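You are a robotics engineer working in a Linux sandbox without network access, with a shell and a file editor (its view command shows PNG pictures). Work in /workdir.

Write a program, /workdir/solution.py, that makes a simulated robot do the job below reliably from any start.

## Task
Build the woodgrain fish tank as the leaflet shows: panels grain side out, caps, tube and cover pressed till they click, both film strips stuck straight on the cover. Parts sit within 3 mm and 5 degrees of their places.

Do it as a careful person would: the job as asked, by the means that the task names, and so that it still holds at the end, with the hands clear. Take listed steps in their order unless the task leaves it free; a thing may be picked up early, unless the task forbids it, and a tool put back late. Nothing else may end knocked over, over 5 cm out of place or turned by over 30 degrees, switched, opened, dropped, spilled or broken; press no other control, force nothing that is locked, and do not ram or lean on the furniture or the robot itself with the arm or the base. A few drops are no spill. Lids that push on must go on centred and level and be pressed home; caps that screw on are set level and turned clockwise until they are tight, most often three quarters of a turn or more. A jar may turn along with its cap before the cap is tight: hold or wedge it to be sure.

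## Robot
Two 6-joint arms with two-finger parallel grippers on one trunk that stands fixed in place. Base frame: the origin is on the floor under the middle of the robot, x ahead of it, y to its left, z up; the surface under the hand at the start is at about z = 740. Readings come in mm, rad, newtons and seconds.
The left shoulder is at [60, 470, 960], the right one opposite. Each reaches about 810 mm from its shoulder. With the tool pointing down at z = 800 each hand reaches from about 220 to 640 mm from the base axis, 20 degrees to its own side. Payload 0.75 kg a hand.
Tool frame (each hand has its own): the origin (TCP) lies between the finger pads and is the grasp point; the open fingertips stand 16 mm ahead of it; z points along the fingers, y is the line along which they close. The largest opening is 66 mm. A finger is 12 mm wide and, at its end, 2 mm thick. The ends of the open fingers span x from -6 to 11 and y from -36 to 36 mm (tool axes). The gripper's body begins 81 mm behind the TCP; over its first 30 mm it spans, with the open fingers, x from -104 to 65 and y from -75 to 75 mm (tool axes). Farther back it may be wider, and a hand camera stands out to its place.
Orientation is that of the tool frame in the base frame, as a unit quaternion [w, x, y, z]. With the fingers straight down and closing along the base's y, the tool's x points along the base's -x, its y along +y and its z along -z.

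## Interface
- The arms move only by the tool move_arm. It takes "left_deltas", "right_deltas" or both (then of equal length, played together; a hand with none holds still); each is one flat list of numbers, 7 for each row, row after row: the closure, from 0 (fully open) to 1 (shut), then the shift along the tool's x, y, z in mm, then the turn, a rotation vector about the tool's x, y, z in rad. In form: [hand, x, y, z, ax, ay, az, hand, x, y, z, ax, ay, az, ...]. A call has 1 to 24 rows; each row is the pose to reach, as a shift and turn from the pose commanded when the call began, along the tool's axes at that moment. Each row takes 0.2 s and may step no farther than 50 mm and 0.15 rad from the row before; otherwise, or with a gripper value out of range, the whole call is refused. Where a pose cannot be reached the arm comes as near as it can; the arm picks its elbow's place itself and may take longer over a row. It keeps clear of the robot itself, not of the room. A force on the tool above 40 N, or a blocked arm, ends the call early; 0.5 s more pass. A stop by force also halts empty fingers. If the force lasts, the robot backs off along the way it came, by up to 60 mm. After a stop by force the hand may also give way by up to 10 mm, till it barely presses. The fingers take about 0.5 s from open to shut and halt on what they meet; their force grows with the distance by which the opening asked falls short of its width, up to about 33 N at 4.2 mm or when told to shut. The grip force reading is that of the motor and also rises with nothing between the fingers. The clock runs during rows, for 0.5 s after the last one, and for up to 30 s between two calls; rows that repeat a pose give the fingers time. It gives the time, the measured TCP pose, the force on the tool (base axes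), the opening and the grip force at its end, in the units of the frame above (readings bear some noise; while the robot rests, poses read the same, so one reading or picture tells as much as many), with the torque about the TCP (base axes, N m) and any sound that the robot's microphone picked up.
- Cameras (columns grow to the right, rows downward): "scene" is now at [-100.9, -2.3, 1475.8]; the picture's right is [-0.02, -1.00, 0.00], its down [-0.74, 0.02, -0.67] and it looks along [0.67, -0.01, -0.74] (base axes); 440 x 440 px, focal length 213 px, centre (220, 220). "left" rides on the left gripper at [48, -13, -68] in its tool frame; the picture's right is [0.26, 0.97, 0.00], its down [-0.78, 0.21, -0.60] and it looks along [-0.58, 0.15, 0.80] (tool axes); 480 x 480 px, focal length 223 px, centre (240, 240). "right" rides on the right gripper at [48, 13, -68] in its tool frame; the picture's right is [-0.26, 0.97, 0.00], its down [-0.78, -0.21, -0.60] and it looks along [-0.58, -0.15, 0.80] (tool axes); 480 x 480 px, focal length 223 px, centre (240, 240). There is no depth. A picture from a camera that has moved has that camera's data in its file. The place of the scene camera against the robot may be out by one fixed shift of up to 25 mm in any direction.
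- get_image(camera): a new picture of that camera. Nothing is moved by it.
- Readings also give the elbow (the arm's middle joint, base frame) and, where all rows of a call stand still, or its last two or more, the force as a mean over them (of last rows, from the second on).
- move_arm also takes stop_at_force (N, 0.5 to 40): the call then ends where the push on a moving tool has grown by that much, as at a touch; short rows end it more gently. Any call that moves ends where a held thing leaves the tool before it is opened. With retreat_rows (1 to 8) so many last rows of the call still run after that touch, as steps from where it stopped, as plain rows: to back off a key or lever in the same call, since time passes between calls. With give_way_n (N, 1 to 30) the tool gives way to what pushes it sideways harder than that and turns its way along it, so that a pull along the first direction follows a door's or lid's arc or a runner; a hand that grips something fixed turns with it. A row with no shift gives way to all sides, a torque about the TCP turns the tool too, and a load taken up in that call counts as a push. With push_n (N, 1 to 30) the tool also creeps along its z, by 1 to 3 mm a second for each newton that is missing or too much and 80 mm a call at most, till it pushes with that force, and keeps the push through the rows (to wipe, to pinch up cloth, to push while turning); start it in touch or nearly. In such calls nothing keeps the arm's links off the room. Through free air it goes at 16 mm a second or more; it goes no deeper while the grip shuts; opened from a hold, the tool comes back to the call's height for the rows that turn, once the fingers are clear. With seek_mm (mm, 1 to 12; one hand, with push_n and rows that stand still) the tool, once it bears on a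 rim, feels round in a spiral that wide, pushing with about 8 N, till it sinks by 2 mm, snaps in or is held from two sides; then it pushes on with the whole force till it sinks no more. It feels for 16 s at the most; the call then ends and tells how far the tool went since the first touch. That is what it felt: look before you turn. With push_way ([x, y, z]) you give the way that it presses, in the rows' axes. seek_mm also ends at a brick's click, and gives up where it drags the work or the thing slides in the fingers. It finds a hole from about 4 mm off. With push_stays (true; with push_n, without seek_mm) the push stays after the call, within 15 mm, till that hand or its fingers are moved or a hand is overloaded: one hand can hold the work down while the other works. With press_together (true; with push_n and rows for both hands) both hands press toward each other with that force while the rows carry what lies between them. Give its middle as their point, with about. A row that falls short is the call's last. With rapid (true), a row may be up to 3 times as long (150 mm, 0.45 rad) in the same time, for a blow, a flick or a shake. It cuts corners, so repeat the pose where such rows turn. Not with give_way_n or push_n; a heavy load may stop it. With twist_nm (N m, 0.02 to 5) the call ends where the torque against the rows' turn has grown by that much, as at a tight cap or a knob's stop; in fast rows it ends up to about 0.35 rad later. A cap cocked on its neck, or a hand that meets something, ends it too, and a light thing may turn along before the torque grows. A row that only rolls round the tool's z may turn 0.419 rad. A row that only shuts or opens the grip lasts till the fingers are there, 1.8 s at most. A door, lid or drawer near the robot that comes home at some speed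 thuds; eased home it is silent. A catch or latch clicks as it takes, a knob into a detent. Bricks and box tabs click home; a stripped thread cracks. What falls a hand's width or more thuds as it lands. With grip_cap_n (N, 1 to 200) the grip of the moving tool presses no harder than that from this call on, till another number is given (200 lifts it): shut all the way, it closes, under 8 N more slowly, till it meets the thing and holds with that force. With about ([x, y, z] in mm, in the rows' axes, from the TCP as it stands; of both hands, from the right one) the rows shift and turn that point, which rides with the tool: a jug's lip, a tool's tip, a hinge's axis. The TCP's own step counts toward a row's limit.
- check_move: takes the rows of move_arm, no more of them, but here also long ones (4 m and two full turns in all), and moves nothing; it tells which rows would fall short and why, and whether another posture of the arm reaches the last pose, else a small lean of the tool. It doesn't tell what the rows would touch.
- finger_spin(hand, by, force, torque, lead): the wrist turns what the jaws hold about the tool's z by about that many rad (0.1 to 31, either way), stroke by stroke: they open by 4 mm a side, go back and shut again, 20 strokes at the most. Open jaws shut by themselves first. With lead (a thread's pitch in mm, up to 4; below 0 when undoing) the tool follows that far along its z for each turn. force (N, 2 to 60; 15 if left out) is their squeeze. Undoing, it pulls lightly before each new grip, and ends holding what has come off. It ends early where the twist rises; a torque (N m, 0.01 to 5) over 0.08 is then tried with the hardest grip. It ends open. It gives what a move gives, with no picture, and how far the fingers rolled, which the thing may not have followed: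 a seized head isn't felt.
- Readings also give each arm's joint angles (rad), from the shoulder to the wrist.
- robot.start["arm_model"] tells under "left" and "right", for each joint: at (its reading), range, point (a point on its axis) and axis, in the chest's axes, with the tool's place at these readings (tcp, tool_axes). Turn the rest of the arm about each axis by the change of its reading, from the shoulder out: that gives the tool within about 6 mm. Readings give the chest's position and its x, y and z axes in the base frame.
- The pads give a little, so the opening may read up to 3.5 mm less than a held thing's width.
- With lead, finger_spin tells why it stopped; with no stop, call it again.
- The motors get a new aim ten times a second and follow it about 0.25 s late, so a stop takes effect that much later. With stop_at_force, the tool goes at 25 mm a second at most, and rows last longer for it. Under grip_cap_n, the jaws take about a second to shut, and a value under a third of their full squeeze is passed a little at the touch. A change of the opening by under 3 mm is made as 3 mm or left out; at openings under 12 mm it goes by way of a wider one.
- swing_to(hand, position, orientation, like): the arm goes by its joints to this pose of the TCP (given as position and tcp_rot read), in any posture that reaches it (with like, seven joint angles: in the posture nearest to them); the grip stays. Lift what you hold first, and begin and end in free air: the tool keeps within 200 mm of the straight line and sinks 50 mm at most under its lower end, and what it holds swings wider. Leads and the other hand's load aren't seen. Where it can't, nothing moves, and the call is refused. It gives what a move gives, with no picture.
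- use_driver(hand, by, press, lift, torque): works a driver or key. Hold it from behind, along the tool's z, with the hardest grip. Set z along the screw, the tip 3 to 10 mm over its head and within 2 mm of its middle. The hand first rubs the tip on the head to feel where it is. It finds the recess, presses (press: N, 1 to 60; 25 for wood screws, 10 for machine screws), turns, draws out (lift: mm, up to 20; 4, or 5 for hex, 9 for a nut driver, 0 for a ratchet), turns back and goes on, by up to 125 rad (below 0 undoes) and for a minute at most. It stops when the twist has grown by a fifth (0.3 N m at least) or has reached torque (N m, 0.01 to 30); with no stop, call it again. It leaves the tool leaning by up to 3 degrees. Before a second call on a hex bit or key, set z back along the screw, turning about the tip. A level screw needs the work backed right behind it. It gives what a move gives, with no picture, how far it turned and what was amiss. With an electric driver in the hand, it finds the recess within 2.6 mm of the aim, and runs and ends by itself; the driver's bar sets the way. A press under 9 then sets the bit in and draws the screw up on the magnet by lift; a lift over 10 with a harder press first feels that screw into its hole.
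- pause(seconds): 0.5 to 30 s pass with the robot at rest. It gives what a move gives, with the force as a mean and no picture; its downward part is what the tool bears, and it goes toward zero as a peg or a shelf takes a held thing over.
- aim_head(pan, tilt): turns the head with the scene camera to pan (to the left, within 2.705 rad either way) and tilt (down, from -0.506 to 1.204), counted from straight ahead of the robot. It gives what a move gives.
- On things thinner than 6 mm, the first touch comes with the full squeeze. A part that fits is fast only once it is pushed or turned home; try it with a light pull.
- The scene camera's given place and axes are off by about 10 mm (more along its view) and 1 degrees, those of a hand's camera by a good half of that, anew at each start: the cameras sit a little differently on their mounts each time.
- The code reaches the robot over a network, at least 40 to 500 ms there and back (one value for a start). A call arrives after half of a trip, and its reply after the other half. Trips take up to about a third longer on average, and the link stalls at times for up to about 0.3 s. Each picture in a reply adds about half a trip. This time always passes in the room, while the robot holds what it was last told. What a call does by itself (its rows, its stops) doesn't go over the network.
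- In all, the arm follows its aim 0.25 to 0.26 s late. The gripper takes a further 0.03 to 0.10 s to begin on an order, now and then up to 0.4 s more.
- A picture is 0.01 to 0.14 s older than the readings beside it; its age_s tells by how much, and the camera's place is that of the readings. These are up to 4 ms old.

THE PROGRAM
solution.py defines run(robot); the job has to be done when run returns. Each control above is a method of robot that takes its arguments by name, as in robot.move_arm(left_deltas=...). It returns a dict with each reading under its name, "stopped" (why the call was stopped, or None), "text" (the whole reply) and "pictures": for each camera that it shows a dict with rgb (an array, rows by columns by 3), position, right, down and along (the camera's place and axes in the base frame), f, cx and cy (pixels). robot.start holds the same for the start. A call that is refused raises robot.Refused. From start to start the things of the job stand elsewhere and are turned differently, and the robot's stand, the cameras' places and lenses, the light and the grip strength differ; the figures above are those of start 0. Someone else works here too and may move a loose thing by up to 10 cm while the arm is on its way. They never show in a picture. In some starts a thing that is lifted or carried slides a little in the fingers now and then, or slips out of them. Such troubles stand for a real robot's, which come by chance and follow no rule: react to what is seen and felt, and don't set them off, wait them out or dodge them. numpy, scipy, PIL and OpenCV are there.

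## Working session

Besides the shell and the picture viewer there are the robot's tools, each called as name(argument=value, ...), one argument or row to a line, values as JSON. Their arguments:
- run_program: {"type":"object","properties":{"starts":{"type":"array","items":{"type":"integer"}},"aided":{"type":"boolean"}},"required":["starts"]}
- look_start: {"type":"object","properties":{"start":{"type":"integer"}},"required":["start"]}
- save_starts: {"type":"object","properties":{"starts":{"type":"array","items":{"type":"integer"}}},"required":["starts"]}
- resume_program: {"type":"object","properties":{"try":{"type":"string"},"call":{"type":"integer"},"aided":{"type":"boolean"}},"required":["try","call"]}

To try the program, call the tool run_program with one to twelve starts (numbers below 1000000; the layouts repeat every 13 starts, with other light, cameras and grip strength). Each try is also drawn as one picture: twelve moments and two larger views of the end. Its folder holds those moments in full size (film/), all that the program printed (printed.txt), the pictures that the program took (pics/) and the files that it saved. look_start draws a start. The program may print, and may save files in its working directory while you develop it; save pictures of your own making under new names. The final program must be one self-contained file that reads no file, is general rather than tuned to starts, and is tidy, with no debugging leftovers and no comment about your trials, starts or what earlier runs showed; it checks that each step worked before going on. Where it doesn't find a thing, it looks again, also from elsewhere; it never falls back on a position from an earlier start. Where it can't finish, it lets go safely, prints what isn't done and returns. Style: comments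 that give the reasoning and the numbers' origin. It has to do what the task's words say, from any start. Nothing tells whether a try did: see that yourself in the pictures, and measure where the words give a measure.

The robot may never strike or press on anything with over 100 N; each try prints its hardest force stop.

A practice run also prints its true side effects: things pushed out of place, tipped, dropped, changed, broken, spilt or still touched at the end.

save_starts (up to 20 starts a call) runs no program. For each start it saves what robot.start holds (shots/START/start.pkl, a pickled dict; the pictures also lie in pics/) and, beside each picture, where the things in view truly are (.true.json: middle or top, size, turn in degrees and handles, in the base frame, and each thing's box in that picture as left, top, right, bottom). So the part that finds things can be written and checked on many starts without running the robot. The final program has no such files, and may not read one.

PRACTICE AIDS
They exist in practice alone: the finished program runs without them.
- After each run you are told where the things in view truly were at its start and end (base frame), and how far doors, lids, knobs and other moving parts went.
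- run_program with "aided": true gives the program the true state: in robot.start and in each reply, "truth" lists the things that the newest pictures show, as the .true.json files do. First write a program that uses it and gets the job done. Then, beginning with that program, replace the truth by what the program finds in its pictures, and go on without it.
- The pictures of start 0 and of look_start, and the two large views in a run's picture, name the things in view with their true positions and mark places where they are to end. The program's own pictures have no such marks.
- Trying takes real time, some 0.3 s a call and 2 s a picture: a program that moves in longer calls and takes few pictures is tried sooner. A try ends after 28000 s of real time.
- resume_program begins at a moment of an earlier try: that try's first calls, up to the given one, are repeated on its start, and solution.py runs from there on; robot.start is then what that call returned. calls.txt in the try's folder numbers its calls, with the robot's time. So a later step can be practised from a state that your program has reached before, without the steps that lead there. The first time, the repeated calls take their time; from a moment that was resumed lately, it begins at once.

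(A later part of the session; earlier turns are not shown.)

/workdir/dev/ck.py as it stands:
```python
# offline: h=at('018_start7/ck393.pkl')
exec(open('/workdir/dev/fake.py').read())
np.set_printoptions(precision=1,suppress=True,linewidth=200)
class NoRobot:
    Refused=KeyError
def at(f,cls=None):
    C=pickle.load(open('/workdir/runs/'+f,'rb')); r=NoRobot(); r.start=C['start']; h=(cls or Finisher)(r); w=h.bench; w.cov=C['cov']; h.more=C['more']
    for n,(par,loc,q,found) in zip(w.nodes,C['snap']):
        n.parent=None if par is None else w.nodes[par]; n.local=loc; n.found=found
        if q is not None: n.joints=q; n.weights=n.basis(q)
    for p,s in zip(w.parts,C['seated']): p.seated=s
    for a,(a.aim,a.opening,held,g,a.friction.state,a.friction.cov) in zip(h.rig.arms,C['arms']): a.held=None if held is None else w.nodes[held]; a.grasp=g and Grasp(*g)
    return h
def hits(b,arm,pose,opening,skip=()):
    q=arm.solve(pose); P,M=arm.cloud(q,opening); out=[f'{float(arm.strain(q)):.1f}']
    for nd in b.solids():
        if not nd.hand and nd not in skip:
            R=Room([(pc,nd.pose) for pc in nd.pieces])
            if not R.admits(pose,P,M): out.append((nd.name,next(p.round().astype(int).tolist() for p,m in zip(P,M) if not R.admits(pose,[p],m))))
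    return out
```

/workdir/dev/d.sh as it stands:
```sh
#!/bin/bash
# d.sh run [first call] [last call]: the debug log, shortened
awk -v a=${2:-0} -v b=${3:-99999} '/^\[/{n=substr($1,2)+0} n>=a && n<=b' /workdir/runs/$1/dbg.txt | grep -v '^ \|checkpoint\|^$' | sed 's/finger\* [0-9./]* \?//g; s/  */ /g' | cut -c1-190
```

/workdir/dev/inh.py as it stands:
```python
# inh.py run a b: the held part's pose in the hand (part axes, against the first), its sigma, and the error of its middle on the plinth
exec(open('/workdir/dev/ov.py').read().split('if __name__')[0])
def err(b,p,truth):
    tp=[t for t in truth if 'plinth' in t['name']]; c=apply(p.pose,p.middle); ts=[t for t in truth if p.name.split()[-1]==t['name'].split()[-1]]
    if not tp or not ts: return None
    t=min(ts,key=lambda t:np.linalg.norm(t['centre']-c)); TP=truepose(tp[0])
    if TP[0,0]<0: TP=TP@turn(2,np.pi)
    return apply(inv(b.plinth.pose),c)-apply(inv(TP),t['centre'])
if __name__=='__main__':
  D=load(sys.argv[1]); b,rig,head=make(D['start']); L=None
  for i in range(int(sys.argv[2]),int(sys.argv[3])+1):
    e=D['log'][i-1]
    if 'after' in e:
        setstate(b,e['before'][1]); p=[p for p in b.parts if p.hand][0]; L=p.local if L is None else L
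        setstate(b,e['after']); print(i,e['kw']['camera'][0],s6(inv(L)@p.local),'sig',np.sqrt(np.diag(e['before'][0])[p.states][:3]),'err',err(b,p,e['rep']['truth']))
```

run_program(
  starts=[55,56,57,58,59,60,61,62,63,64,65,66],
  aided=true,
)

```text
start 55: the program ran to its end; ended at 1223 s after 573 calls; force stops 0; side effects: none; picture: runs/032_start55/film.png
truly, at the start (base frame, mm): fish tank plinth middle [546.0, 25.0, 777.0], turned -81.0 degrees; long woodgrain panel middle [444.0, 280.0, 777.0], turned -90.0 degrees; long woodgrain panel middle [482.0, 280.0, 777.0], turned -90.0 degrees; short woodgrain panel middle [368.0, 280.0, 777.0], turned -90.0 degrees; short woodgrain panel middle [406.0, 280.0, 777.0], turned -90.0 degrees; small clear tank middle [587.0, 270.0, 809.0], turned -90.0 degrees; small tank hood middle [676.0, -338.0, 763.0], turned -94.0 degrees; small woodgrain film strip middle [360.0, 0.0, 772.0], turned -90.0 degrees; small woodgrain film strip middle [415.0, 0.0, 772.0], turned -90.0 degrees; corner cap middle [384.0, 86.0, 758.0], turned -150.0 degrees; corner cap middle [561.0, -138.0, 758.0], turned 163.0 degrees; corner cap middle [519.0, -217.0, 758.0], turned 96.0 degrees; corner cap middle [592.0, -173.0, 758.0], turned 12.0 degrees; lamp tube middle [385.0, -300.0, 768.0], turned -90.0 degrees; light cover middle [467.0, -300.0, 764.0], turned -90.0 degrees; waxed film block middle [388.0, 0.0, 761.0], turned -90.0 degrees
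truly, at the end (base frame, mm): fish tank plinth middle [574.0, -164.0, 797.0], turned -117.0 degrees; long woodgrain panel middle [633.0, -195.0, 794.0], turned 63.0 degrees; long woodgrain panel middle [515.0, -134.0, 800.0], turned -117.0 degrees; short woodgrain panel middle [622.0, -70.0, 786.0], turned 153.0 degrees; short woodgrain panel middle [526.0, -259.0, 808.0], turned -27.0 degrees; small clear tank middle [587.0, 270.0, 809.0], turned -90.0 degrees; small tank hood middle [681.0, -342.0, 763.0], turned -95.0 degrees; small woodgrain film strip middle [360.0, 0.0, 772.0], turned -90.0 degrees; small woodgrain film strip middle [415.0, 0.0, 772.0], turned -90.0 degrees; corner cap middle [685.0, -98.0, 812.0], turned -78.0 degrees; corner cap middle [588.0, -288.0, 836.0], turned -16.0 degrees; lamp tube middle [385.0, -300.0, 768.0], turned -90.0 degrees; light cover middle [463.0, -294.0, 764.0], turned -89.0 degrees; wooden tube rest middle [385.0, -300.0, 761.0], turned -90.0 degrees; wooden panel stand middle [425.0, 281.0, 758.0], turned -90.0 degrees
Gave up: no hand can take it there. Not done: the back right cap, the front left cap, the front right cap, the tank, the hood, the tube, the cover, laying the film strip on the top, pressing the film strip on the top, laying the film strip on the slope, pressing the film strip on the slope.
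calls 573 pics 181 real 2837 in calls 1223

start 56: the program ran to its end; ended at 1216 s after 626 calls; force stops 0; side effects: none; picture: runs/032_start56/film.png
truly, at the start (base frame, mm): fish tank plinth middle [534.0, 95.0, 777.0], turned -90.0 degrees; long woodgrain panel middle [394.0, 380.0, 777.0], turned -90.0 degrees; long woodgrain panel middle [432.0, 380.0, 777.0], turned -90.0 degrees; short woodgrain panel middle [318.0, 380.0, 777.0], turned -90.0 degrees; short woodgrain panel middle [356.0, 380.0, 777.0], turned -90.0 degrees; small clear tank middle [537.0, 370.0, 809.0], turned -90.0 degrees; small tank hood middle [589.0, -282.0, 764.0], turned -117.0 degrees; small woodgrain film strip middle [310.0, 100.0, 772.0], turned -90.0 degrees; small woodgrain film strip middle [365.0, 100.0, 772.0], turned -90.0 degrees; corner cap middle [336.0, 9.0, 758.0], turned -164.0 degrees; corner cap middle [550.0, -68.0, 758.0], turned 78.0 degrees; corner cap middle [587.0, -45.0, 758.0], turned -172.0 degrees; corner cap middle [433.0, -65.0, 758.0], turned -135.0 degrees; lamp tube middle [335.0, -200.0, 768.0], turned -90.0 degrees; light cover middle [417.0, -200.0, 764.0], turned -90.0 degrees; wooden tube rest middle [335.0, -200.0, 761.0], turned -90.0 degrees
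truly, at the end (base frame, mm): fish tank plinth middle [459.0, 61.0, 777.0], turned -90.0 degrees; long woodgrain panel middle [525.0, 60.0, 777.0], turned 90.0 degrees; long woodgrain panel middle [392.0, 62.0, 777.0], turned -90.0 degrees; short woodgrain panel middle [460.0, 167.0, 777.0], turned 180.0 degrees; small clear tank middle [458.0, 60.0, 817.0], turned -90.0 degrees; small tank hood middle [458.0, 59.0, 887.0], turned -90.0 degrees; small woodgrain film strip middle [498.0, 61.0, 911.0], turned -90.0 degrees; small woodgrain film strip middle [470.0, 59.0, 900.0], turned -90.0 degrees; corner cap middle [392.0, 169.0, 807.0], turned -6.0 degrees; light cover middle [488.0, 59.0, 896.0], turned -90.0 degrees; wooden panel stand middle [376.0, 380.0, 758.0], turned -90.0 degrees; wooden tube rest middle [335.0, -200.0, 761.0], turned -90.0 degrees; folded teal t-shirt middle [479.0, -669.0, 769.0], turned -89.0 degrees; folded teal t-shirt middle [496.0, -664.0, 749.0], turned -91.0 degrees
The fish tank is built.
calls 626 pics 162 real 1620 in calls 1467

start 57: the program ran to its end; ended at 2575 s after 1066 calls; force stops 0; side effects: none; picture: runs/032_start57/film.png
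truly, at the start (base frame, mm): fish tank plinth middle [483.0, 122.0, 777.0], turned -84.0 degrees; long woodgrain panel middle [394.0, 380.0, 777.0], turned -90.0 degrees; long woodgrain panel middle [432.0, 380.0, 777.0], turned -90.0 degrees; short woodgrain panel middle [318.0, 380.0, 777.0], turned -90.0 degrees; short woodgrain panel middle [356.0, 380.0, 777.0], turned -90.0 degrees; small clear tank middle [537.0, 370.0, 809.0], turned -90.0 degrees; small tank hood middle [599.0, -252.0, 764.0], turned 179.0 degrees; small woodgrain film strip middle [310.0, 100.0, 772.0], turned -90.0 degrees; small woodgrain film strip middle [365.0, 100.0, 772.0], turned -90.0 degrees; corner cap middle [323.0, -89.0, 758.0], turned 101.0 degrees; corner cap middle [588.0, -48.0, 758.0], turned 33.0 degrees; corner cap middle [605.0, -101.0, 758.0], turned -17.0 degrees; corner cap middle [633.0, -131.0, 748.0], turned -104.0 degrees; lamp tube middle [335.0, -200.0, 768.0], turned -90.0 degrees; light cover middle [417.0, -200.0, 764.0], turned -90.0 degrees; wooden tube rest middle [335.0, -200.0, 761.0], turned -90.0 degrees
truly, at the end (base frame, mm): fish tank plinth middle [469.0, 70.0, 777.0], turned -94.0 degrees; long woodgrain panel middle [402.0, 74.0, 777.0], turned -94.0 degrees; short woodgrain panel middle [476.0, 176.0, 777.0], turned 176.0 degrees; small clear tank middle [469.0, 69.0, 817.0], turned -94.0 degrees; small tank hood middle [470.0, 68.0, 887.0], turned -94.0 degrees; small woodgrain film strip middle [364.0, 296.0, 759.0], turned -58.0 degrees; small woodgrain film strip middle [511.0, 65.0, 912.0], turned -94.0 degrees; corner cap middle [544.0, 172.0, 807.0], turned 99.0 degrees; light cover middle [500.0, 65.0, 896.0], turned -95.0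 degrees; wooden panel stand middle [378.0, 380.0, 758.0], turned -90.0 degrees; folded teal t-shirt middle [479.0, -669.0, 769.0], turned -89.0 degrees; wooden tube rest middle [338.0, -200.0, 761.0], turned -91.0 degrees; folded teal t-shirt middle [496.0, -664.0, 749.0], turned -91.0 degrees
Gave up: a part isn't in sight. Not done: laying the film strip on the slope, pressing the film strip on the slope.
calls 1066 pics 322 real 3195 in calls 2606

start 58: the program ran to its end; ended at 1095 s after 603 calls; force stops 0; side effects: aq tank is still touched; picture: runs/032_start58/film.png
truly, at the start (base frame, mm): fish tank plinth middle [545.0, 19.0, 777.0], turned -85.0 degrees; long woodgrain panel middle [444.0, 280.0, 777.0], turned -90.0 degrees; long woodgrain panel middle [482.0, 280.0, 777.0], turned -90.0 degrees; short woodgrain panel middle [368.0, 280.0, 777.0], turned -90.0 degrees; short woodgrain panel middle [406.0, 280.0, 777.0], turned -90.0 degrees; small clear tank middle [587.0, 270.0, 809.0], turned -90.0 degrees; small tank hood middle [627.0, -358.0, 764.0], turned 102.0 degrees; small woodgrain film strip middle [360.0, 0.0, 772.0], turned -90.0 degrees; small woodgrain film strip middle [415.0, 0.0, 772.0], turned -90.0 degrees; corner cap middle [327.0, -169.0, 758.0], turned -146.0 degrees; corner cap middle [559.0, -188.0, 758.0], turned -172.0 degrees; corner cap middle [492.0, -154.0, 758.0], turned 127.0 degrees; corner cap middle [618.0, -175.0, 758.0], turned -91.0 degrees; lamp tube middle [385.0, -300.0, 768.0], turned -90.0 degrees; light cover middle [467.0, -300.0, 764.0], turned -90.0 degrees; waxed film block middle [388.0, 0.0, 761.0], turned -90.0 degrees
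truly, at the end (base frame, mm): fish tank plinth middle [500.0, 2.0, 777.0], turned -89.0 degrees; long woodgrain panel middle [567.0, 3.0, 777.0], turned 91.0 degrees; long woodgrain panel middle [433.0, 1.0, 777.0], turned -89.0 degrees; short woodgrain panel middle [501.0, -105.0, 777.0], turned 1.0 degrees; small clear tank middle [497.0, 1.0, 847.0], turned -91.0 degrees; small tank hood middle [627.0, -358.0, 764.0], turned 102.0 degrees; small woodgrain film strip middle [358.0, 0.0, 772.0], turned -89.0 degrees; small woodgrain film strip middle [413.0, 1.0, 772.0], turned -89.0 degrees; corner cap middle [569.0, -105.0, 807.0], turned 61.0 degrees; corner cap middle [434.0, -107.0, 807.0], turned -111.0 degrees; lamp tube middle [385.0, -300.0, 768.0], turned -90.0 degrees; light cover middle [467.0, -300.0, 764.0], turned -90.0 degrees; waxed film block middle [385.0, 0.0, 761.0], turned -89.0 degrees; green project board middle [494.0, 0.0, 744.0], turned -90.0 degrees; wooden panel stand middle [423.0, 281.0, 758.0], turned -90.0 degrees; wooden tube rest middle [385.0, -300.0, 761.0], turned -90.0 degrees
Gave up: no clear way. Not done: the tank, the hood, the tube, the cover, laying the film strip on the top, pressing the film strip on the top, laying the film strip on the slope, pressing the film strip on the slope.
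The left hand isn't put away: no clear way.
calls 603 pics 174 real 1493 in calls 1292

start 59: the program ran to its end; ended at 1206 s after 573 calls; force stops 0; side effects: none; picture: runs/032_start59/film.png
truly, at the start (base frame, mm): fish tank plinth middle [531.0, 50.0, 777.0], turned -94.0 degrees; long woodgrain panel middle [394.0, 330.0, 777.0], turned -90.0 degrees; long woodgrain panel middle [432.0, 330.0, 777.0], turned -90.0 degrees; short woodgrain panel middle [318.0, 330.0, 777.0], turned -90.0 degrees; short woodgrain panel middle [356.0, 330.0, 777.0], turned -90.0 degrees; small clear tank middle [537.0, 320.0, 809.0], turned -90.0 degrees; small tank hood middle [572.0, -307.0, 764.0], turned -83.0 degrees; small woodgrain film strip middle [310.0, 50.0, 772.0], turned -90.0 degrees; small woodgrain film strip middle [365.0, 50.0, 772.0], turned -90.0 degrees; corner cap middle [276.0, -162.0, 758.0], turned -51.0 degrees; corner cap middle [478.0, -156.0, 758.0], turned 42.0 degrees; corner cap middle [544.0, -163.0, 758.0], turned 115.0 degrees; lamp tube middle [335.0, -250.0, 768.0], turned -90.0 degrees; light cover middle [417.0, -250.0, 764.0], turned -90.0 degrees; waxed film block middle [338.0, 50.0, 761.0], turned -90.0 degrees; wooden tube rest middle [335.0, -250.0, 761.0], turned -90.0 degrees
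truly, at the end (base frame, mm): fish tank plinth middle [458.0, 28.0, 777.0], turned -90.0 degrees; long woodgrain panel middle [524.0, 29.0, 777.0], turned 90.0 degrees; long woodgrain panel middle [391.0, 28.0, 777.0], turned -90.0 degrees; short woodgrain panel middle [458.0, -79.0, 777.0], turned 0.0 degrees; short woodgrain panel middle [457.0, 135.0, 777.0], turned -180.0 degrees; small clear tank middle [458.0, 28.0, 817.0], turned -89.0 degrees; small tank hood middle [459.0, 27.0, 887.0], turned -89.0 degrees; small woodgrain film strip middle [501.0, 27.0, 912.0], turned -89.0 degrees; small woodgrain film strip middle [473.0, 28.0, 902.0], turned -89.0 degrees; corner cap middle [526.0, -79.0, 807.0], turned -13.0 degrees; corner cap middle [390.0, 135.0, 807.0], turned 90.0 degrees; light cover middle [489.0, 27.0, 896.0], turned -89.0 degrees; wooden panel stand middle [376.0, 330.0, 758.0], turned -90.0 degrees; wooden tube rest middle [338.0, -250.0, 761.0], turned -90.0 degrees; folded teal t-shirt middle [479.0, -719.0, 769.0], turned -89.0 degrees; folded teal t-shirt middle [496.0, -714.0, 749.0], turned -91.0 degrees
The fish tank is built.
calls 573 pics 155 real 1583 in calls 1430

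start 60: the program ran to its end; ended at 1302 s after 693 calls; force stops 0; side effects: none; picture: runs/032_start60/film.png
truly, at the start (base frame, mm): fish tank plinth middle [565.0, 31.0, 777.0], turned 88.0 degrees; long woodgrain panel middle [444.0, 330.0, 777.0], turned -90.0 degrees; long woodgrain panel middle [482.0, 330.0, 777.0], turned -90.0 degrees; short woodgrain panel middle [368.0, 330.0, 777.0], turned -90.0 degrees; short woodgrain panel middle [406.0, 330.0, 777.0], turned -90.0 degrees; small clear tank middle [587.0, 320.0, 809.0], turned -90.0 degrees; small tank hood middle [612.0, -297.0, 764.0], turned -96.0 degrees; small woodgrain film strip middle [360.0, 50.0, 772.0], turned -90.0 degrees; small woodgrain film strip middle [415.0, 50.0, 772.0], turned -90.0 degrees; corner cap middle [373.0, -40.0, 758.0], turned -10.0 degrees; corner cap middle [415.0, -102.0, 758.0], turned -90.0 degrees; corner cap middle [615.0, -139.0, 758.0], turned 172.0 degrees; corner cap middle [576.0, -116.0, 758.0], turned 153.0 degrees; lamp tube middle [385.0, -250.0, 768.0], turned -90.0 degrees; light cover middle [467.0, -250.0, 764.0], turned -90.0 degrees; waxed film block middle [388.0, 50.0, 761.0], turned -90.0 degrees
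truly, at the end (base frame, mm): fish tank plinth middle [528.0, 16.0, 777.0], turned 89.0 degrees; long woodgrain panel middle [462.0, 17.0, 777.0], turned -91.0 degrees; short woodgrain panel middle [530.0, 123.0, 777.0], turned 179.0 degrees; short woodgrain panel middle [526.0, -91.0, 777.0], turned -1.0 degrees; small clear tank middle [529.0, 16.0, 817.0], turned -91.0 degrees; small tank hood middle [529.0, 15.0, 887.0], turned -91.0 degrees; small woodgrain film strip middle [571.0, 14.0, 912.0], turned -92.0 degrees; small woodgrain film strip middle [542.0, 13.0, 900.0], turned -92.0 degrees; corner cap middle [463.0, 125.0, 807.0], turned 158.0 degrees; light cover middle [559.0, 14.0, 896.0], turned -91.0 degrees; wooden panel stand middle [424.0, 330.0, 758.0], turned -90.0 degrees; wooden tube rest middle [386.0, -250.0, 761.0], turned -90.0 degrees; folded teal t-shirt middle [529.0, -719.0, 769.0], turned -89.0 degrees
The fish tank is built.
calls 693 pics 177 real 1717 in calls 1543

start 61: the program ran to its end; ended at 466 s after 207 calls; force stops 0; side effects: none; picture: runs/032_start61/film.png
truly, at the start (base frame, mm): fish tank plinth middle [483.0, 58.0, 777.0], turned 87.0 degrees; long woodgrain panel middle [395.0, 324.0, 777.0], turned -90.0 degrees; long woodgrain panel middle [433.0, 324.0, 777.0], turned -90.0 degrees; short woodgrain panel middle [319.0, 324.0, 777.0], turned -90.0 degrees; short woodgrain panel middle [357.0, 324.0, 777.0], turned -90.0 degrees; small clear tank middle [538.0, 313.0, 809.0], turned -90.0 degrees; small tank hood middle [538.0, -257.0, 764.0], turned -90.0 degrees; small woodgrain film strip middle [309.0, 44.0, 772.0], turned -90.0 degrees; small woodgrain film strip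 middle [364.0, 44.0, 772.0], turned -90.0 degrees; corner cap middle [287.0, -153.0, 758.0], turned 79.0 degrees; corner cap middle [385.0, -129.0, 758.0], turned 89.0 degrees; corner cap middle [566.0, -88.0, 758.0], turned 179.0 degrees; corner cap middle [439.0, -131.0, 758.0], turned 167.0 degrees; lamp tube middle [333.0, -256.0, 768.0], turned -90.0 degrees; light cover middle [415.0, -256.0, 764.0], turned -90.0 degrees; wooden tube rest middle [333.0, -256.0, 761.0], turned -90.0 degrees
truly, at the end (base frame, mm): fish tank plinth middle [467.0, 17.0, 777.0], turned 91.0 degrees; long woodgrain panel middle [534.0, 19.0, 777.0], turned 91.0 degrees; long woodgrain panel middle [400.0, 17.0, 777.0], turned -89.0 degrees; short woodgrain panel middle [377.0, -217.0, 767.0], turned -60.0 degrees; short woodgrain panel middle [360.0, 324.0, 777.0], turned -90.0 degrees; small clear tank middle [538.0, 313.0, 809.0], turned -90.0 degrees; small tank hood middle [538.0, -257.0, 764.0], turned -90.0 degrees; small woodgrain film strip middle [309.0, 44.0, 772.0], turned -90.0 degrees; small woodgrain film strip middle [364.0, 44.0, 772.0], turned -90.0 degrees; corner cap middle [287.0, -153.0, 758.0], turned 79.0 degrees; corner cap middle [385.0, -129.0, 758.0], turned 89.0 degrees; corner cap middle [439.0, -131.0, 758.0], turned 167.0 degrees; lamp tube middle [333.0, -257.0, 768.0], turned -90.0 degrees; light cover middle [420.0, -258.0, 764.0], turned -91.0 degrees; wooden panel stand middle [379.0, 324.0, 758.0], turned -90.0 degrees; wooden tube rest middle [333.0, -256.0, 761.0], turned -90.0 degrees
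Gave up: the short panel has turned in the fingers. Not done: the right panel, the left panel, the back left cap, the back right cap, the front left cap, the front right cap, the tank, the hood, the tube, the cover, laying the film strip on the top, pressing the film strip on the top, laying the film strip on the slope, pressing the film strip on the slope.
calls 207 pics 77 real 654 in calls 521

start 62: the program ran to its end; ended at 225 s after 85 calls; force stops 0; side effects: none; picture: runs/032_start62/film.png
truly, at the start (base frame, mm): fish tank plinth middle [500.0, 50.0, 777.0], turned -90.0 degrees; long woodgrain panel middle [394.0, 330.0, 777.0], turned -90.0 degrees; long woodgrain panel middle [432.0, 330.0, 777.0], turned -90.0 degrees; short woodgrain panel middle [318.0, 330.0, 777.0], turned -90.0 degrees; short woodgrain panel middle [356.0, 330.0, 777.0], turned -90.0 degrees; small clear tank middle [537.0, 320.0, 809.0], turned -90.0 degrees; small tank hood middle [590.0, -252.0, 764.0], turned -5.0 degrees; small woodgrain film strip middle [310.0, 50.0, 772.0], turned -90.0 degrees; small woodgrain film strip middle [365.0, 50.0, 772.0], turned -90.0 degrees; corner cap middle [286.0, -157.0, 758.0], turned 114.0 degrees; corner cap middle [426.0, -113.0, 758.0], turned -43.0 degrees; corner cap middle [525.0, -123.0, 758.0], turned 102.0 degrees; corner cap middle [471.0, -126.0, 758.0], turned 11.0 degrees; lamp tube middle [335.0, -250.0, 768.0], turned -90.0 degrees; light cover middle [417.0, -250.0, 764.0], turned -90.0 degrees; waxed film block middle [338.0, 50.0, 761.0], turned -90.0 degrees
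truly, at the end (base frame, mm): fish tank plinth middle [464.0, 12.0, 777.0], turned -91.0 degrees; long woodgrain panel middle [531.0, 11.0, 777.0], turned 89.0 degrees; long woodgrain panel middle [436.0, 330.0, 777.0], turned -90.0 degrees; short woodgrain panel middle [321.0, 329.0, 777.0], turned -90.0 degrees; short woodgrain panel middle [359.0, 330.0, 777.0], turned -90.0 degrees; small clear tank middle [537.0, 320.0, 809.0], turned -90.0 degrees; small tank hood middle [590.0, -252.0, 764.0], turned -5.0 degrees; small woodgrain film strip middle [310.0, 50.0, 772.0], turned -90.0 degrees; small woodgrain film strip middle [365.0, 50.0, 772.0], turned -90.0 degrees; corner cap middle [286.0, -157.0, 758.0], turned 114.0 degrees; corner cap middle [426.0, -113.0, 758.0], turned -43.0 degrees; corner cap middle [525.0, -123.0, 758.0], turned 102.0 degrees; corner cap middle [471.0, -126.0, 758.0], turned 11.0 degrees; lamp tube middle [335.0, -250.0, 768.0], turned -90.0 degrees; light cover middle [417.0, -250.0, 764.0], turned -90.0 degrees; wooden panel stand middle [377.0, 330.0, 758.0], turned -90.0 degrees
Gave up: no clear way. Not done: the front panel, the right panel, the left panel, the back left cap, the back right cap, the front left cap, the front right cap, the tank, the hood, the tube, the cover, laying the film strip on the top, pressing the film strip on the top, laying the film strip on the slope, pressing the film strip on the slope.
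calls 85 pics 26 real 283 in calls 148

start 63: the program ran to its end; ended at 1725 s after 854 calls; force stops 0; side effects: none; picture: runs/032_start63/film.png
truly, at the start (base frame, mm): fish tank plinth middle [500.0, 50.0, 777.0], turned -90.0 degrees; long woodgrain panel middle [394.0, 330.0, 777.0], turned -90.0 degrees; long woodgrain panel middle [432.0, 330.0, 777.0], turned -90.0 degrees; short woodgrain panel middle [318.0, 330.0, 777.0], turned -90.0 degrees; short woodgrain panel middle [356.0, 330.0, 777.0], turned -90.0 degrees; small clear tank middle [537.0, 320.0, 809.0], turned -90.0 degrees; small tank hood middle [641.0, -266.0, 763.0], turned 5.0 degrees; small woodgrain film strip middle [310.0, 50.0, 772.0], turned -90.0 degrees; small woodgrain film strip middle [365.0, 50.0, 772.0], turned -90.0 degrees; corner cap middle [356.0, -74.0, 758.0], turned -114.0 degrees; corner cap middle [513.0, -93.0, 758.0], turned -157.0 degrees; corner cap middle [422.0, -114.0, 758.0], turned -76.0 degrees; corner cap middle [596.0, -125.0, 758.0], turned 163.0 degrees; lamp tube middle [335.0, -250.0, 768.0], turned -90.0 degrees; light cover middle [451.0, -264.0, 764.0], turned 101.0 degrees; waxed film block middle [337.0, 50.0, 761.0], turned -90.0 degrees
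truly, at the end (base frame, mm): fish tank plinth middle [461.0, 38.0, 777.0], turned -85.0 degrees; long woodgrain panel middle [394.0, 32.0, 777.0], turned -85.0 degrees; short woodgrain panel middle [470.0, -67.0, 777.0], turned 5.0 degrees; small clear tank middle [460.0, 38.0, 817.0], turned -85.0 degrees; small tank hood middle [460.0, 37.0, 887.0], turned -85.0 degrees; small woodgrain film strip middle [327.0, 84.0, 753.0], turned -82.0 degrees; small woodgrain film strip middle [500.0, 40.0, 912.0], turned -85.0 degrees; light cover middle [490.0, 40.0, 896.0], turned -85.0 degrees; wooden panel stand middle [376.0, 330.0, 758.0], turned -90.0 degrees; wooden tube rest middle [337.0, -250.0, 761.0], turned -90.0 degrees; folded teal t-shirt middle [479.0, -719.0, 769.0], turned -89.0 degrees; folded teal t-shirt middle [496.0, -714.0, 749.0], turned -91.0 degrees
Gave up: a part isn't in sight. Not done: laying the film strip on the slope, pressing the film strip on the slope.
calls 854 pics 277 real 2184 in calls 1944

start 64: the program ran to its end; ended at 242 s after 114 calls; force stops 0; side effects: none; picture: runs/032_start64/film.png
truly, at the start (base frame, mm): fish tank plinth middle [550.0, 0.0, 777.0], turned -90.0 degrees; long woodgrain panel middle [444.0, 280.0, 777.0], turned -90.0 degrees; long woodgrain panel middle [482.0, 280.0, 777.0], turned -90.0 degrees; short woodgrain panel middle [368.0, 280.0, 777.0], turned -90.0 degrees; short woodgrain panel middle [406.0, 280.0, 777.0], turned -90.0 degrees; small clear tank middle [587.0, 270.0, 809.0], turned -90.0 degrees; small tank hood middle [669.0, -363.0, 764.0], turned -58.0 degrees; small woodgrain film strip middle [360.0, 0.0, 772.0], turned -90.0 degrees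; small woodgrain film strip middle [415.0, 0.0, 772.0], turned -90.0 degrees; corner cap middle [329.0, -261.0, 758.0], turned 141.0 degrees; corner cap middle [397.0, -194.0, 758.0], turned -180.0 degrees; corner cap middle [393.0, -143.0, 758.0], turned -158.0 degrees; corner cap middle [631.0, -152.0, 758.0], turned -153.0 degrees; lamp tube middle [385.0, -300.0, 768.0], turned -90.0 degrees; light cover middle [467.0, -300.0, 764.0], turned -90.0 degrees; waxed film block middle [388.0, 0.0, 761.0], turned -90.0 degrees
truly, at the end (base frame, mm): fish tank plinth middle [513.0, 13.0, 777.0], turned -89.0 degrees; long woodgrain panel middle [416.0, -320.0, 769.0], turned 90.0 degrees; long woodgrain panel middle [482.0, 280.0, 777.0], turned -90.0 degrees; short woodgrain panel middle [368.0, 280.0, 777.0], turned -90.0 degrees; short woodgrain panel middle [406.0, 280.0, 777.0], turned -90.0 degrees; small clear tank middle [587.0, 270.0, 809.0], turned -90.0 degrees; small tank hood middle [669.0, -363.0, 764.0], turned -58.0 degrees; small woodgrain film strip middle [360.0, 0.0, 772.0], turned -90.0 degrees; small woodgrain film strip middle [415.0, 0.0, 772.0], turned -90.0 degrees; corner cap middle [329.0, -261.0, 758.0], turned 141.0 degrees; corner cap middle [397.0, -194.0, 758.0], turned -180.0 degrees; corner cap middle [393.0, -143.0, 758.0], turned -158.0 degrees; lamp tube middle [385.0, -300.0, 768.0], turned -90.0 degrees; light cover middle [467.0, -300.0, 764.0], turned -90.0 degrees; wooden tube rest middle [385.0, -300.0, 761.0], turned -90.0 degrees; wooden panel stand middle [427.0, 280.0, 758.0], turned -90.0 degrees
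Gave up: no clear way. Not done: the back panel, the front panel, the right panel, the left panel, the back left cap, the back right cap, the front left cap, the front right cap, the tank, the hood, the tube, the cover, laying the film strip on the top, pressing the film strip on the top, laying the film strip on the slope, pressing the film strip on the slope.
calls 114 pics 36 real 315 in calls 202

start 65: the program ran to its end; ended at 1432 s after 652 calls; force stops 0; side effects: none; picture: runs/032_start65/film.png
truly, at the start (base frame, mm): fish tank plinth middle [509.0, 30.0, 777.0], turned -90.0 degrees; long woodgrain panel middle [394.0, 280.0, 777.0], turned -90.0 degrees; long woodgrain panel middle [432.0, 280.0, 777.0], turned -90.0 degrees; short woodgrain panel middle [318.0, 280.0, 777.0], turned -90.0 degrees; short woodgrain panel middle [356.0, 280.0, 777.0], turned -90.0 degrees; small clear tank middle [537.0, 270.0, 809.0], turned -90.0 degrees; small tank hood middle [530.0, -344.0, 764.0], turned 92.0 degrees; small woodgrain film strip middle [310.0, 0.0, 772.0], turned -90.0 degrees; small woodgrain film strip middle [365.0, 0.0, 772.0], turned -90.0 degrees; corner cap middle [318.0, 111.0, 758.0], turned -24.0 degrees; corner cap middle [344.0, -188.0, 758.0], turned -176.0 degrees; corner cap middle [697.0, -268.0, 749.0], turned 96.0 degrees; corner cap middle [374.0, -146.0, 758.0], turned 137.0 degrees; lamp tube middle [335.0, -300.0, 768.0], turned -90.0 degrees; light cover middle [401.0, -342.0, 764.0], turned 88.0 degrees; wooden tube rest middle [335.0, -300.0, 761.0], turned -90.0 degrees
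truly, at the end (base frame, mm): fish tank plinth middle [456.0, 8.0, 777.0], turned -90.0 degrees; long woodgrain panel middle [389.0, 9.0, 777.0], turned -90.0 degrees; short woodgrain panel middle [456.0, -99.0, 777.0], turned 0.0 degrees; short woodgrain panel middle [457.0, 115.0, 777.0], turned 179.0 degrees; small clear tank middle [457.0, 7.0, 817.0], turned -90.0 degrees; small tank hood middle [457.0, 6.0, 887.0], turned -90.0 degrees; small woodgrain film strip middle [499.0, 7.0, 912.0], turned -90.0 degrees; small woodgrain film strip middle [470.0, 5.0, 901.0], turned -90.0 degrees; light cover middle [487.0, 6.0, 896.0], turned -90.0 degrees; wooden tube rest middle [335.0, -300.0, 761.0], turned -90.0 degrees; wooden panel stand middle [377.0, 280.0, 758.0], turned -90.0 degrees
The fish tank is built.
calls 652 pics 169 real 1809 in calls 1644

start 66: the program ran to its end; ended at 1537 s after 630 calls; force stops 0; side effects: none; picture: runs/032_start66/film.png
truly, at the start (base frame, mm): fish tank plinth middle [548.0, 47.0, 777.0], turned -89.0 degrees; long woodgrain panel middle [439.0, 326.0, 777.0], turned -89.0 degrees; long woodgrain panel middle [477.0, 326.0, 777.0], turned -89.0 degrees; short woodgrain panel middle [363.0, 325.0, 777.0], turned -89.0 degrees; short woodgrain panel middle [401.0, 326.0, 777.0], turned -89.0 degrees; small clear tank middle [582.0, 318.0, 809.0], turned -89.0 degrees; small tank hood middle [630.0, -256.0, 764.0], turned -10.0 degrees; small woodgrain film strip middle [358.0, 45.0, 772.0], turned -89.0 degrees; small woodgrain film strip middle [413.0, 46.0, 772.0], turned -89.0 degrees; corner cap middle [366.0, -59.0, 758.0], turned -95.0 degrees; corner cap middle [420.0,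 -128.0, 758.0], turned 9.0 degrees; corner cap middle [455.0, -133.0, 758.0], turned -104.0 degrees; corner cap middle [580.0, -110.0, 758.0], turned 71.0 degrees; lamp tube middle [386.0, -254.0, 768.0], turned -89.0 degrees; light cover middle [468.0, -334.0, 764.0], turned -88.0 degrees; wooden tube rest middle [386.0, -254.0, 761.0], turned -89.0 degrees
truly, at the end (base frame, mm): fish tank plinth middle [518.0, 22.0, 777.0], turned -84.0 degrees; long woodgrain panel middle [451.0, 16.0, 777.0], turned -84.0 degrees; short woodgrain panel middle [506.0, 129.0, 777.0], turned -174.0 degrees; short woodgrain panel middle [529.0, -84.0, 777.0], turned 6.0 degrees; small clear tank middle [518.0, 22.0, 817.0], turned -84.0 degrees; small tank hood middle [518.0, 22.0, 887.0], turned -84.0 degrees; small woodgrain film strip middle [560.0, 25.0, 912.0], turned -84.0 degrees; small woodgrain film strip middle [531.0, 22.0, 901.0], turned -84.0 degrees; corner cap middle [440.0, 122.0, 807.0], turned -41.0 degrees; light cover middle [548.0, 25.0, 896.0], turned -84.0 degrees; wooden panel stand middle [420.0, 326.0, 758.0], turned -89.0 degrees; wooden tube rest middle [385.0, -254.0, 761.0], turned -89.0 degrees; folded teal t-shirt middle [529.0, -719.0, 769.0], turned -89.0 degrees
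The fish tank is built.
calls 630 pics 158 real 1909 in calls 1746
```

```bash
cd /workdir; for s in 55 56 57 58 59 60 61 62 63 64 65 66; do echo -n "$s: "; grep -h "TROUBLE\|>> stopped\|thud\|leant" runs/032_start$s/dbg.txt | sed 's/TROUBLE //; s/; the commanded.*|//' | cut -c1-80 | uniq | tr '\n' ' ' | cut -c1-700; echo; done; dev/d.sh 032_start62 68 90 | uniq | head -30
```

```text
55: [94] the long panel won't go home [229] the cap needed a closer look [306] the cap won't click [350] the cap won't click [361] the cap needed a closer look [406]   >> stopped in row 3 (right hand): the held thing left the tool  [406] stopped on the way [420] the cap won't click [430]   >> stopped in row 8 (right hand): the held thing left the tool  [430] stopped on the way [472] the cap won't click [503] no hand can take it there [532] no hand can take it there [561] no hand can take it there [572] no hand can take it there 

56: [312] the cap won't click 

57: [296] the cap needed a closer look [303]   >> stopped in row 2 (right hand): the held thing left the tool  [305] missed the cap [315] missed the cap [324] missed the cap [332] the cap needed a closer look [339] missed the cap [593] no room for a hand at the film strip's end [615] missed the plinth [617] no room for a hand at the film strip's end [705] the film strip has slipped out [746] no room for a hand at the film strip's end [921] a part isn't in sight [950] a part isn't in sight [979] a part isn't in sight [1008] a part isn't in sight [1037] a part isn't in sight [1066] a part isn't in sight 

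58: [101] the long panel has turned in the fingers [352] the cap won't click [395] the cap won't click [517] the cap won't click [601] the tank won't go home [603] no clear way 

59: [398] the cover has been moved 

60: [335] the cap won't click [567] no room for a hand at the film strip's end [615] no room for a hand at the film strip's end 

61: [69] the long panel won't go home [143] the short panel has turned in the fingers [160] the short panel has turned in the fingers [169] the short panel has turned in the fingers [178] the short panel has turned in the fingers [187] the short panel has turned in the fingers [195] the short panel has turned in the fingers 

62: [84] no clear way 

63: [177] the cap needed a closer look [549] the film strip has slipped out [709] a part isn't in sight [738] a part isn't in sight [767] a part isn't in sight [796] a part isn't in sight [825] a part isn't in sight [854] a part isn't in sight 

64: [101] the long panel won't go home [102] no clear way 

65: [469]   >> stopped in row 6 (right hand): the held thing left the tool  [469] stopped on the way 

66: [514] no room for a hand at the film strip's end 

[68] look l 0.80/310 long panel* 0.20/61
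[70] look r 0.96/385 long panel* 1.00/64
[72] look l 0.75/244 long panel* 0.20/60
[73] look r 0.95/393 long panel* 1.00/79
[75] look r 0.95/399 long panel 0.69/16 long panel* 1.00/73
[75] height 26.8 at [ 0.6 -0.8 25.9 -0.5 -0.1 0.1] +-1.2 
[77] push 3 tip [530.8 42.1 784.8] force [-5.8 3.6 5. ] 
[78] look r 0.95/336 long panel 0.69/16 long panel* 1.00/32
[78] height 0.6 at [ 0.4 -0.6 0.1 -0.2 -0.3 0. ] +-1.6 
[79] push 0.15 tip [530.8 42.1 785.7] force [-7.2 4.2 0.5] 2s
[82] look r 0.96/376
[82] SEATED [ 0.4 -0. -0.1 -0. 0.1 -0.1]
[82] ===== 3 advance long panel clock None
[82] plan_route long panel 
[82] plan_route long panel left 1.8 at [ 0. 68. 35.] dir [ 0. -0.9 -0.5] to [380. -80. 950.] + right 0.2 at [ 0. -3. 36.] dir [ 0. 0.4 -0.9] to [395. 13. 757.] 3s
[82] pick long panel left
[84] TROUBLE no clear way
[84] plan_route long panel 
[84] plan_route long panel left 1.8 at [ 0. 68. 35.] dir [ 0. -0.9 -0.5] to [380. -80. 950.] + right 0.2 at [ 0. -3. 36.] dir [ 0. 0.4 -0.9] to [395. 13. 757.] 3s
[84] pick long panel left
[84] TROUBLE no clear way
[84] plan_route long panel 
[84] plan_route long panel left 1.8 at [ 0. 68. 35.] dir [ 0. -0.9 -0.5] to [380. -80. 950.] + right 0.2 at [ 0. -3. 36.] dir [ 0. 0.4 -0.9] to [395. 13. 757.] 4s
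[84] pick long panel left
[84] TROUBLE no clear way
[84] plan_route long panel 
[84] plan_route long panel left 1.8 at [ 0. 68. 35.] dir [ 0. -0.9 -0.5] to [380. -80. 950.] + right 0.2 at [ 0. -3. 36.] dir [ 0. 0.4 -0.9] to [395. 13. 757.] 5s
[84] pick long panel left
[84] TROUBLE no clear way
[84] plan_route long panel 
```

```bash
cd /workdir && cat dev/pics.py; cat dev/dry.py; dev/d.sh 032_start64 50 103 | uniq | cut -c1-150
```

```text
# helpers to try vision code on logged pictures
exec(open('/workdir/dev/inh.py').read().split('if __name__==')[0])
def events(run,word): return [(int(l[1:l.index(']')]),l) for l in open(f'/workdir/runs/{run}/dbg.txt') if l[0]=='[' and '] '+word in l]
class Run:
    def __init__(s,run): s.name=run; s.D=load(run); s.b,s.rig,s.head=make(s.D['start']); s.pics=[i for i,e in enumerate(s.D['log'],1) if 'before' in e]
    def at(s,i,when='before'):
        e=s.e=s.D['log'][i-1]; (k,p),=e['rep']['pictures'].items(); s.rgb=p['rgb']; s.truth=e['rep'].get('truth')
        setstate(s.b,e['before'][1] if when=='before' else e['after']); s.b.cov=e['before'][0].astype(float)
        return View(p,s.head if k=='scene' else getattr(s.rig,k).camera)
    def true(s,p):
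        c=apply(p.pose,p.middle); return min((t for t in s.truth if p.name.split()[-1]==t['name'].split()[-1]),key=lambda t:np.linalg.norm(t['centre']-c),default=None)
# the real planner with ideal motion and perfect knowledge
exec(open('/workdir/dev/ck.py').read())
import time,types
EV=[]
def follow(s,paths,*a,**k):
    for arm,p in paths.items():
        if not np.isfinite(arm.strain(np.array(p))).all(): EV.append('!limit')
        arm.stand(arm.reading_for(p[-1]),arm.width); arm.aim=arm.tool.joints
    return True
def command(s,tracks,**k):
    for arm in tracks: arm.stand(arm.tool.joints,max(arm.opening,arm.grasp.width if arm.held else 0))
    return True
Rig.follow,Rig.command=follow,command; Arm.feels=lambda s,g: True
Scout.look=lambda s,c: types.SimpleNamespace(supports=collections.defaultdict(lambda:(1,50)))
def press(s,a,most): s.rig.clicks+=most==36; most==36 and EV.append(f"P{a.side[0]}{np.degrees(np.arccos(-a.tool.pose[2,2])):.0f}")
Builder.press=press
def see_strip(s,strip,pose,bend,sig): strip.pieces,strip.found,strip.seated=strip_shape(bend),True,True; strip.put(s.bench.cover,inv(s.bench.cover.pose)@pose,sig); return True
Finisher.see_strip=see_strip
def tr(n,f):
    g=getattr(Finisher,n)
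    def w(*a,**k):
        EV.append(f(*a)); r=g(*a,**k)
        for x in a[0].rig.arms: command(None,[x])
        return r
    setattr(Finisher,n,w)
tr('pick',lambda s,p,a,g:p.name.split()[-1][:3]+a.side[0].upper()); tr('slide',lambda s,p,l:'slide'); tr('hand_over',lambda *a:'>ho'); tr('set_down',lambda *a:'>set'); tr('peel',lambda *a:'film')
def ti(s,*a): Exception.__init__(s,*a); EV.append(f'!{a[0]}')
Trouble.__init__=ti
def dry(layout):
    b,rig,head=staged(layout); r=NoRobot(); r.start=rig.robot.start; h=Worker(r); h.bench,h.rig,h.head=b,rig,head
    h.lenses={a:View(r.start['pictures'][a.side],a.camera) for a in rig.arms}
    for a in rig.arms:
        b.cov[a.tool.states,a.tool.states]*=0.01; a.aim=PARK
    EV.clear(); return h
Scout.search=lambda s,*a: None
[53] look l 0.97/714
[53] ===== 2 advance long panel clock None
[53] plan_route long panel 
[53] plan_route long panel left 0.2 at [ 0. -16. 36.] dir [ 0. 0.1 -1. ] to [380. 80. 950.] + right 4.4 at [ 0. 80. 35.] dir [ 0. -0.6 -0.8] to [579. 
[53] plan_route long panel left 2.8 at [ 0. -46. 36.] dir [ 0. 0.1 -1. ] to [380. 80. 950.] + right 4.4 at [ 0. 80. 35.] dir [ 0. -0.6 -0.8] to [579. 
[53] pick long panel left
[55] look l 0.97/1105
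[59] clasp True width 2.8 off [ 0.3 0. 0.7 0. -0. 0. ] 
[61] look l 0.93/679 long panel* 0.88/186
[61] plan_route long panel 
[61] plan_route long panel left 0.1 at [ -0. -17. 37.] dir [ 0. 0.1 -1. ] to [380. 80. 950.] + right 3.6 at [ 0. 81. 35.] dir [ 0. -0.7 -0.7] to [579.
[61] hand_over
[65] look r 0.93/903 long panel* 0.81/134
[69] clasp True width 2.8 off [-0.5 0. 0.6 0. -0.2 0. ] 
[72] plan_route long panel right 2.6 at [ 0. 81. 35.] dir [ 0. -0.7 -0.7] to [579. 16. 756.] 
[72] insert right
[74] look r 0.88/507 long panel* 0.75/170
[77] look l 0.98/697 long panel* 0.97/107
[79] look r 0.95/516 long panel* 0.92/169
[80] look l 0.98/684 long panel* 1.00/108
[82] look l 0.99/707 long panel* 0.99/97
[82] height 26.1 at [ 0.5 0.6 26. -0. -0.1 -0. ] +-0.9 
[84] push 3 tip [579.3 -58.8 788.8] force [5.2 3.1 5.9] 
[85] look l 0.99/619 long panel* 1.00/46
[85] height 6.6 at [ 0.7 -0.5 6.3 -0.2 -0. -0. ] +-1.2 
[87] look r 0.95/524 long panel* 0.95/170
[88] look l 0.99/685 long panel* 1.00/114
[90] look l 0.98/712 long panel* 1.00/99
[90] height 29.8 at [-0.1 0.5 29.7 -0.1 -0. 0. ] +-0.9 
[92] push 3 tip [579.6 -59. 788.6] force [-1.4 0. 6.6] 
[93] look l 0.98/614 long panel* 1.00/47
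[93] height 6.3 at [ 0.5 -0.1 6. 0.2 0.1 0. ] +-1.2 
[95] look r 0.91/529 long panel* 0.83/168
[96] look l 0.98/686 long panel* 0.98/112
[98] look l 0.99/711 long panel* 1.00/96
[98] height 25.0 at [ 0.1 0.1 24.7 0.2 -0.5 -0.1] +-0.9 
[100] push 3 tip [580.6 -58.2 788.9] force [4.3 1.5 7.2] 
[101] look l 0.99/618 long panel* 1.00/47
[101] height 6.6 at [ 0.6 -0.3 6.5 0. -0.1 -0. ] +-1.2 
[101] TROUBLE the long panel won't go home
[102] plan_route long panel 
[102] plan_route long panel right 1.0 at [ 0. 81. 33.] dir [ 0. -0.7 -0.7] to [380. 80. 950.] + left 4.2 at [ 0. -36. 36.] dir [ 0. 0.7 -0.7] to [580.
[102] hand_over
[102] TROUBLE no clear way
[102] plan_route long panel 
[102] plan_route long panel right 1.0 at [ 0. 81. 33.] dir [ 0. -0.7 -0.7] to [380. 80. 950.] + left 4.2 at [ 0. -36. 36.] dir [ 0. 0.7 -0.7] to [580.
[102] hand_over
[102] TROUBLE no clear way
[102] plan_route long panel 
[102] plan_route long panel right 1.0 at [ 0. 81. 33.] dir [ 0. -0.7 -0.7] to [380. 80. 950.] + left 4.2 at [ 0. -36. 36.] dir [ 0. 0.7 -0.7] to [580.
[102] hand_over
[102] TROUBLE no clear way
[102] plan_route long panel 
[102] plan_route long panel right 1.0 at [ 0. 81. 33.] dir [ 0. -0.7 -0.7] to [380. 80. 950.] + left 4.2 at [ 0. -36. 36.] dir [ 0. 0.7 -0.7] to [580.
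[102] hand_over
[102] TROUBLE no clear way
[102] plan_route long panel 
[102] plan_route long panel right 1.0 at [ 0. 81. 33.] dir [ 0. -0.7 -0.7] to [380. 80. 950.] + left 4.2 at [ 0. -36. 36.] dir [ 0. 0.7 -0.7] to [580.
[102] hand_over
[102] TROUBLE no clear way
[102] plan_route long panel 
[102] plan_route long panel right 1.0 at [ 0. 81. 33.] dir [ 0. -0.7 -0.7] to [380. 80. 950.] + left 4.2 at [ 0. -36. 36.] dir [ 0. 0.7 -0.7] to [580.
[102] hand_over
[102] TROUBLE no clear way
[102] ===== 3 retire clock 210.4
[103] ===== 4 retire clock 220.3
[103] put_aside right
[103] plan_route long panel right 1.0 at [ 0. 81. 33.] dir [ 0. -0.7 -0.7] to [ 416. -318. 750.] 
[103] set_down right
```

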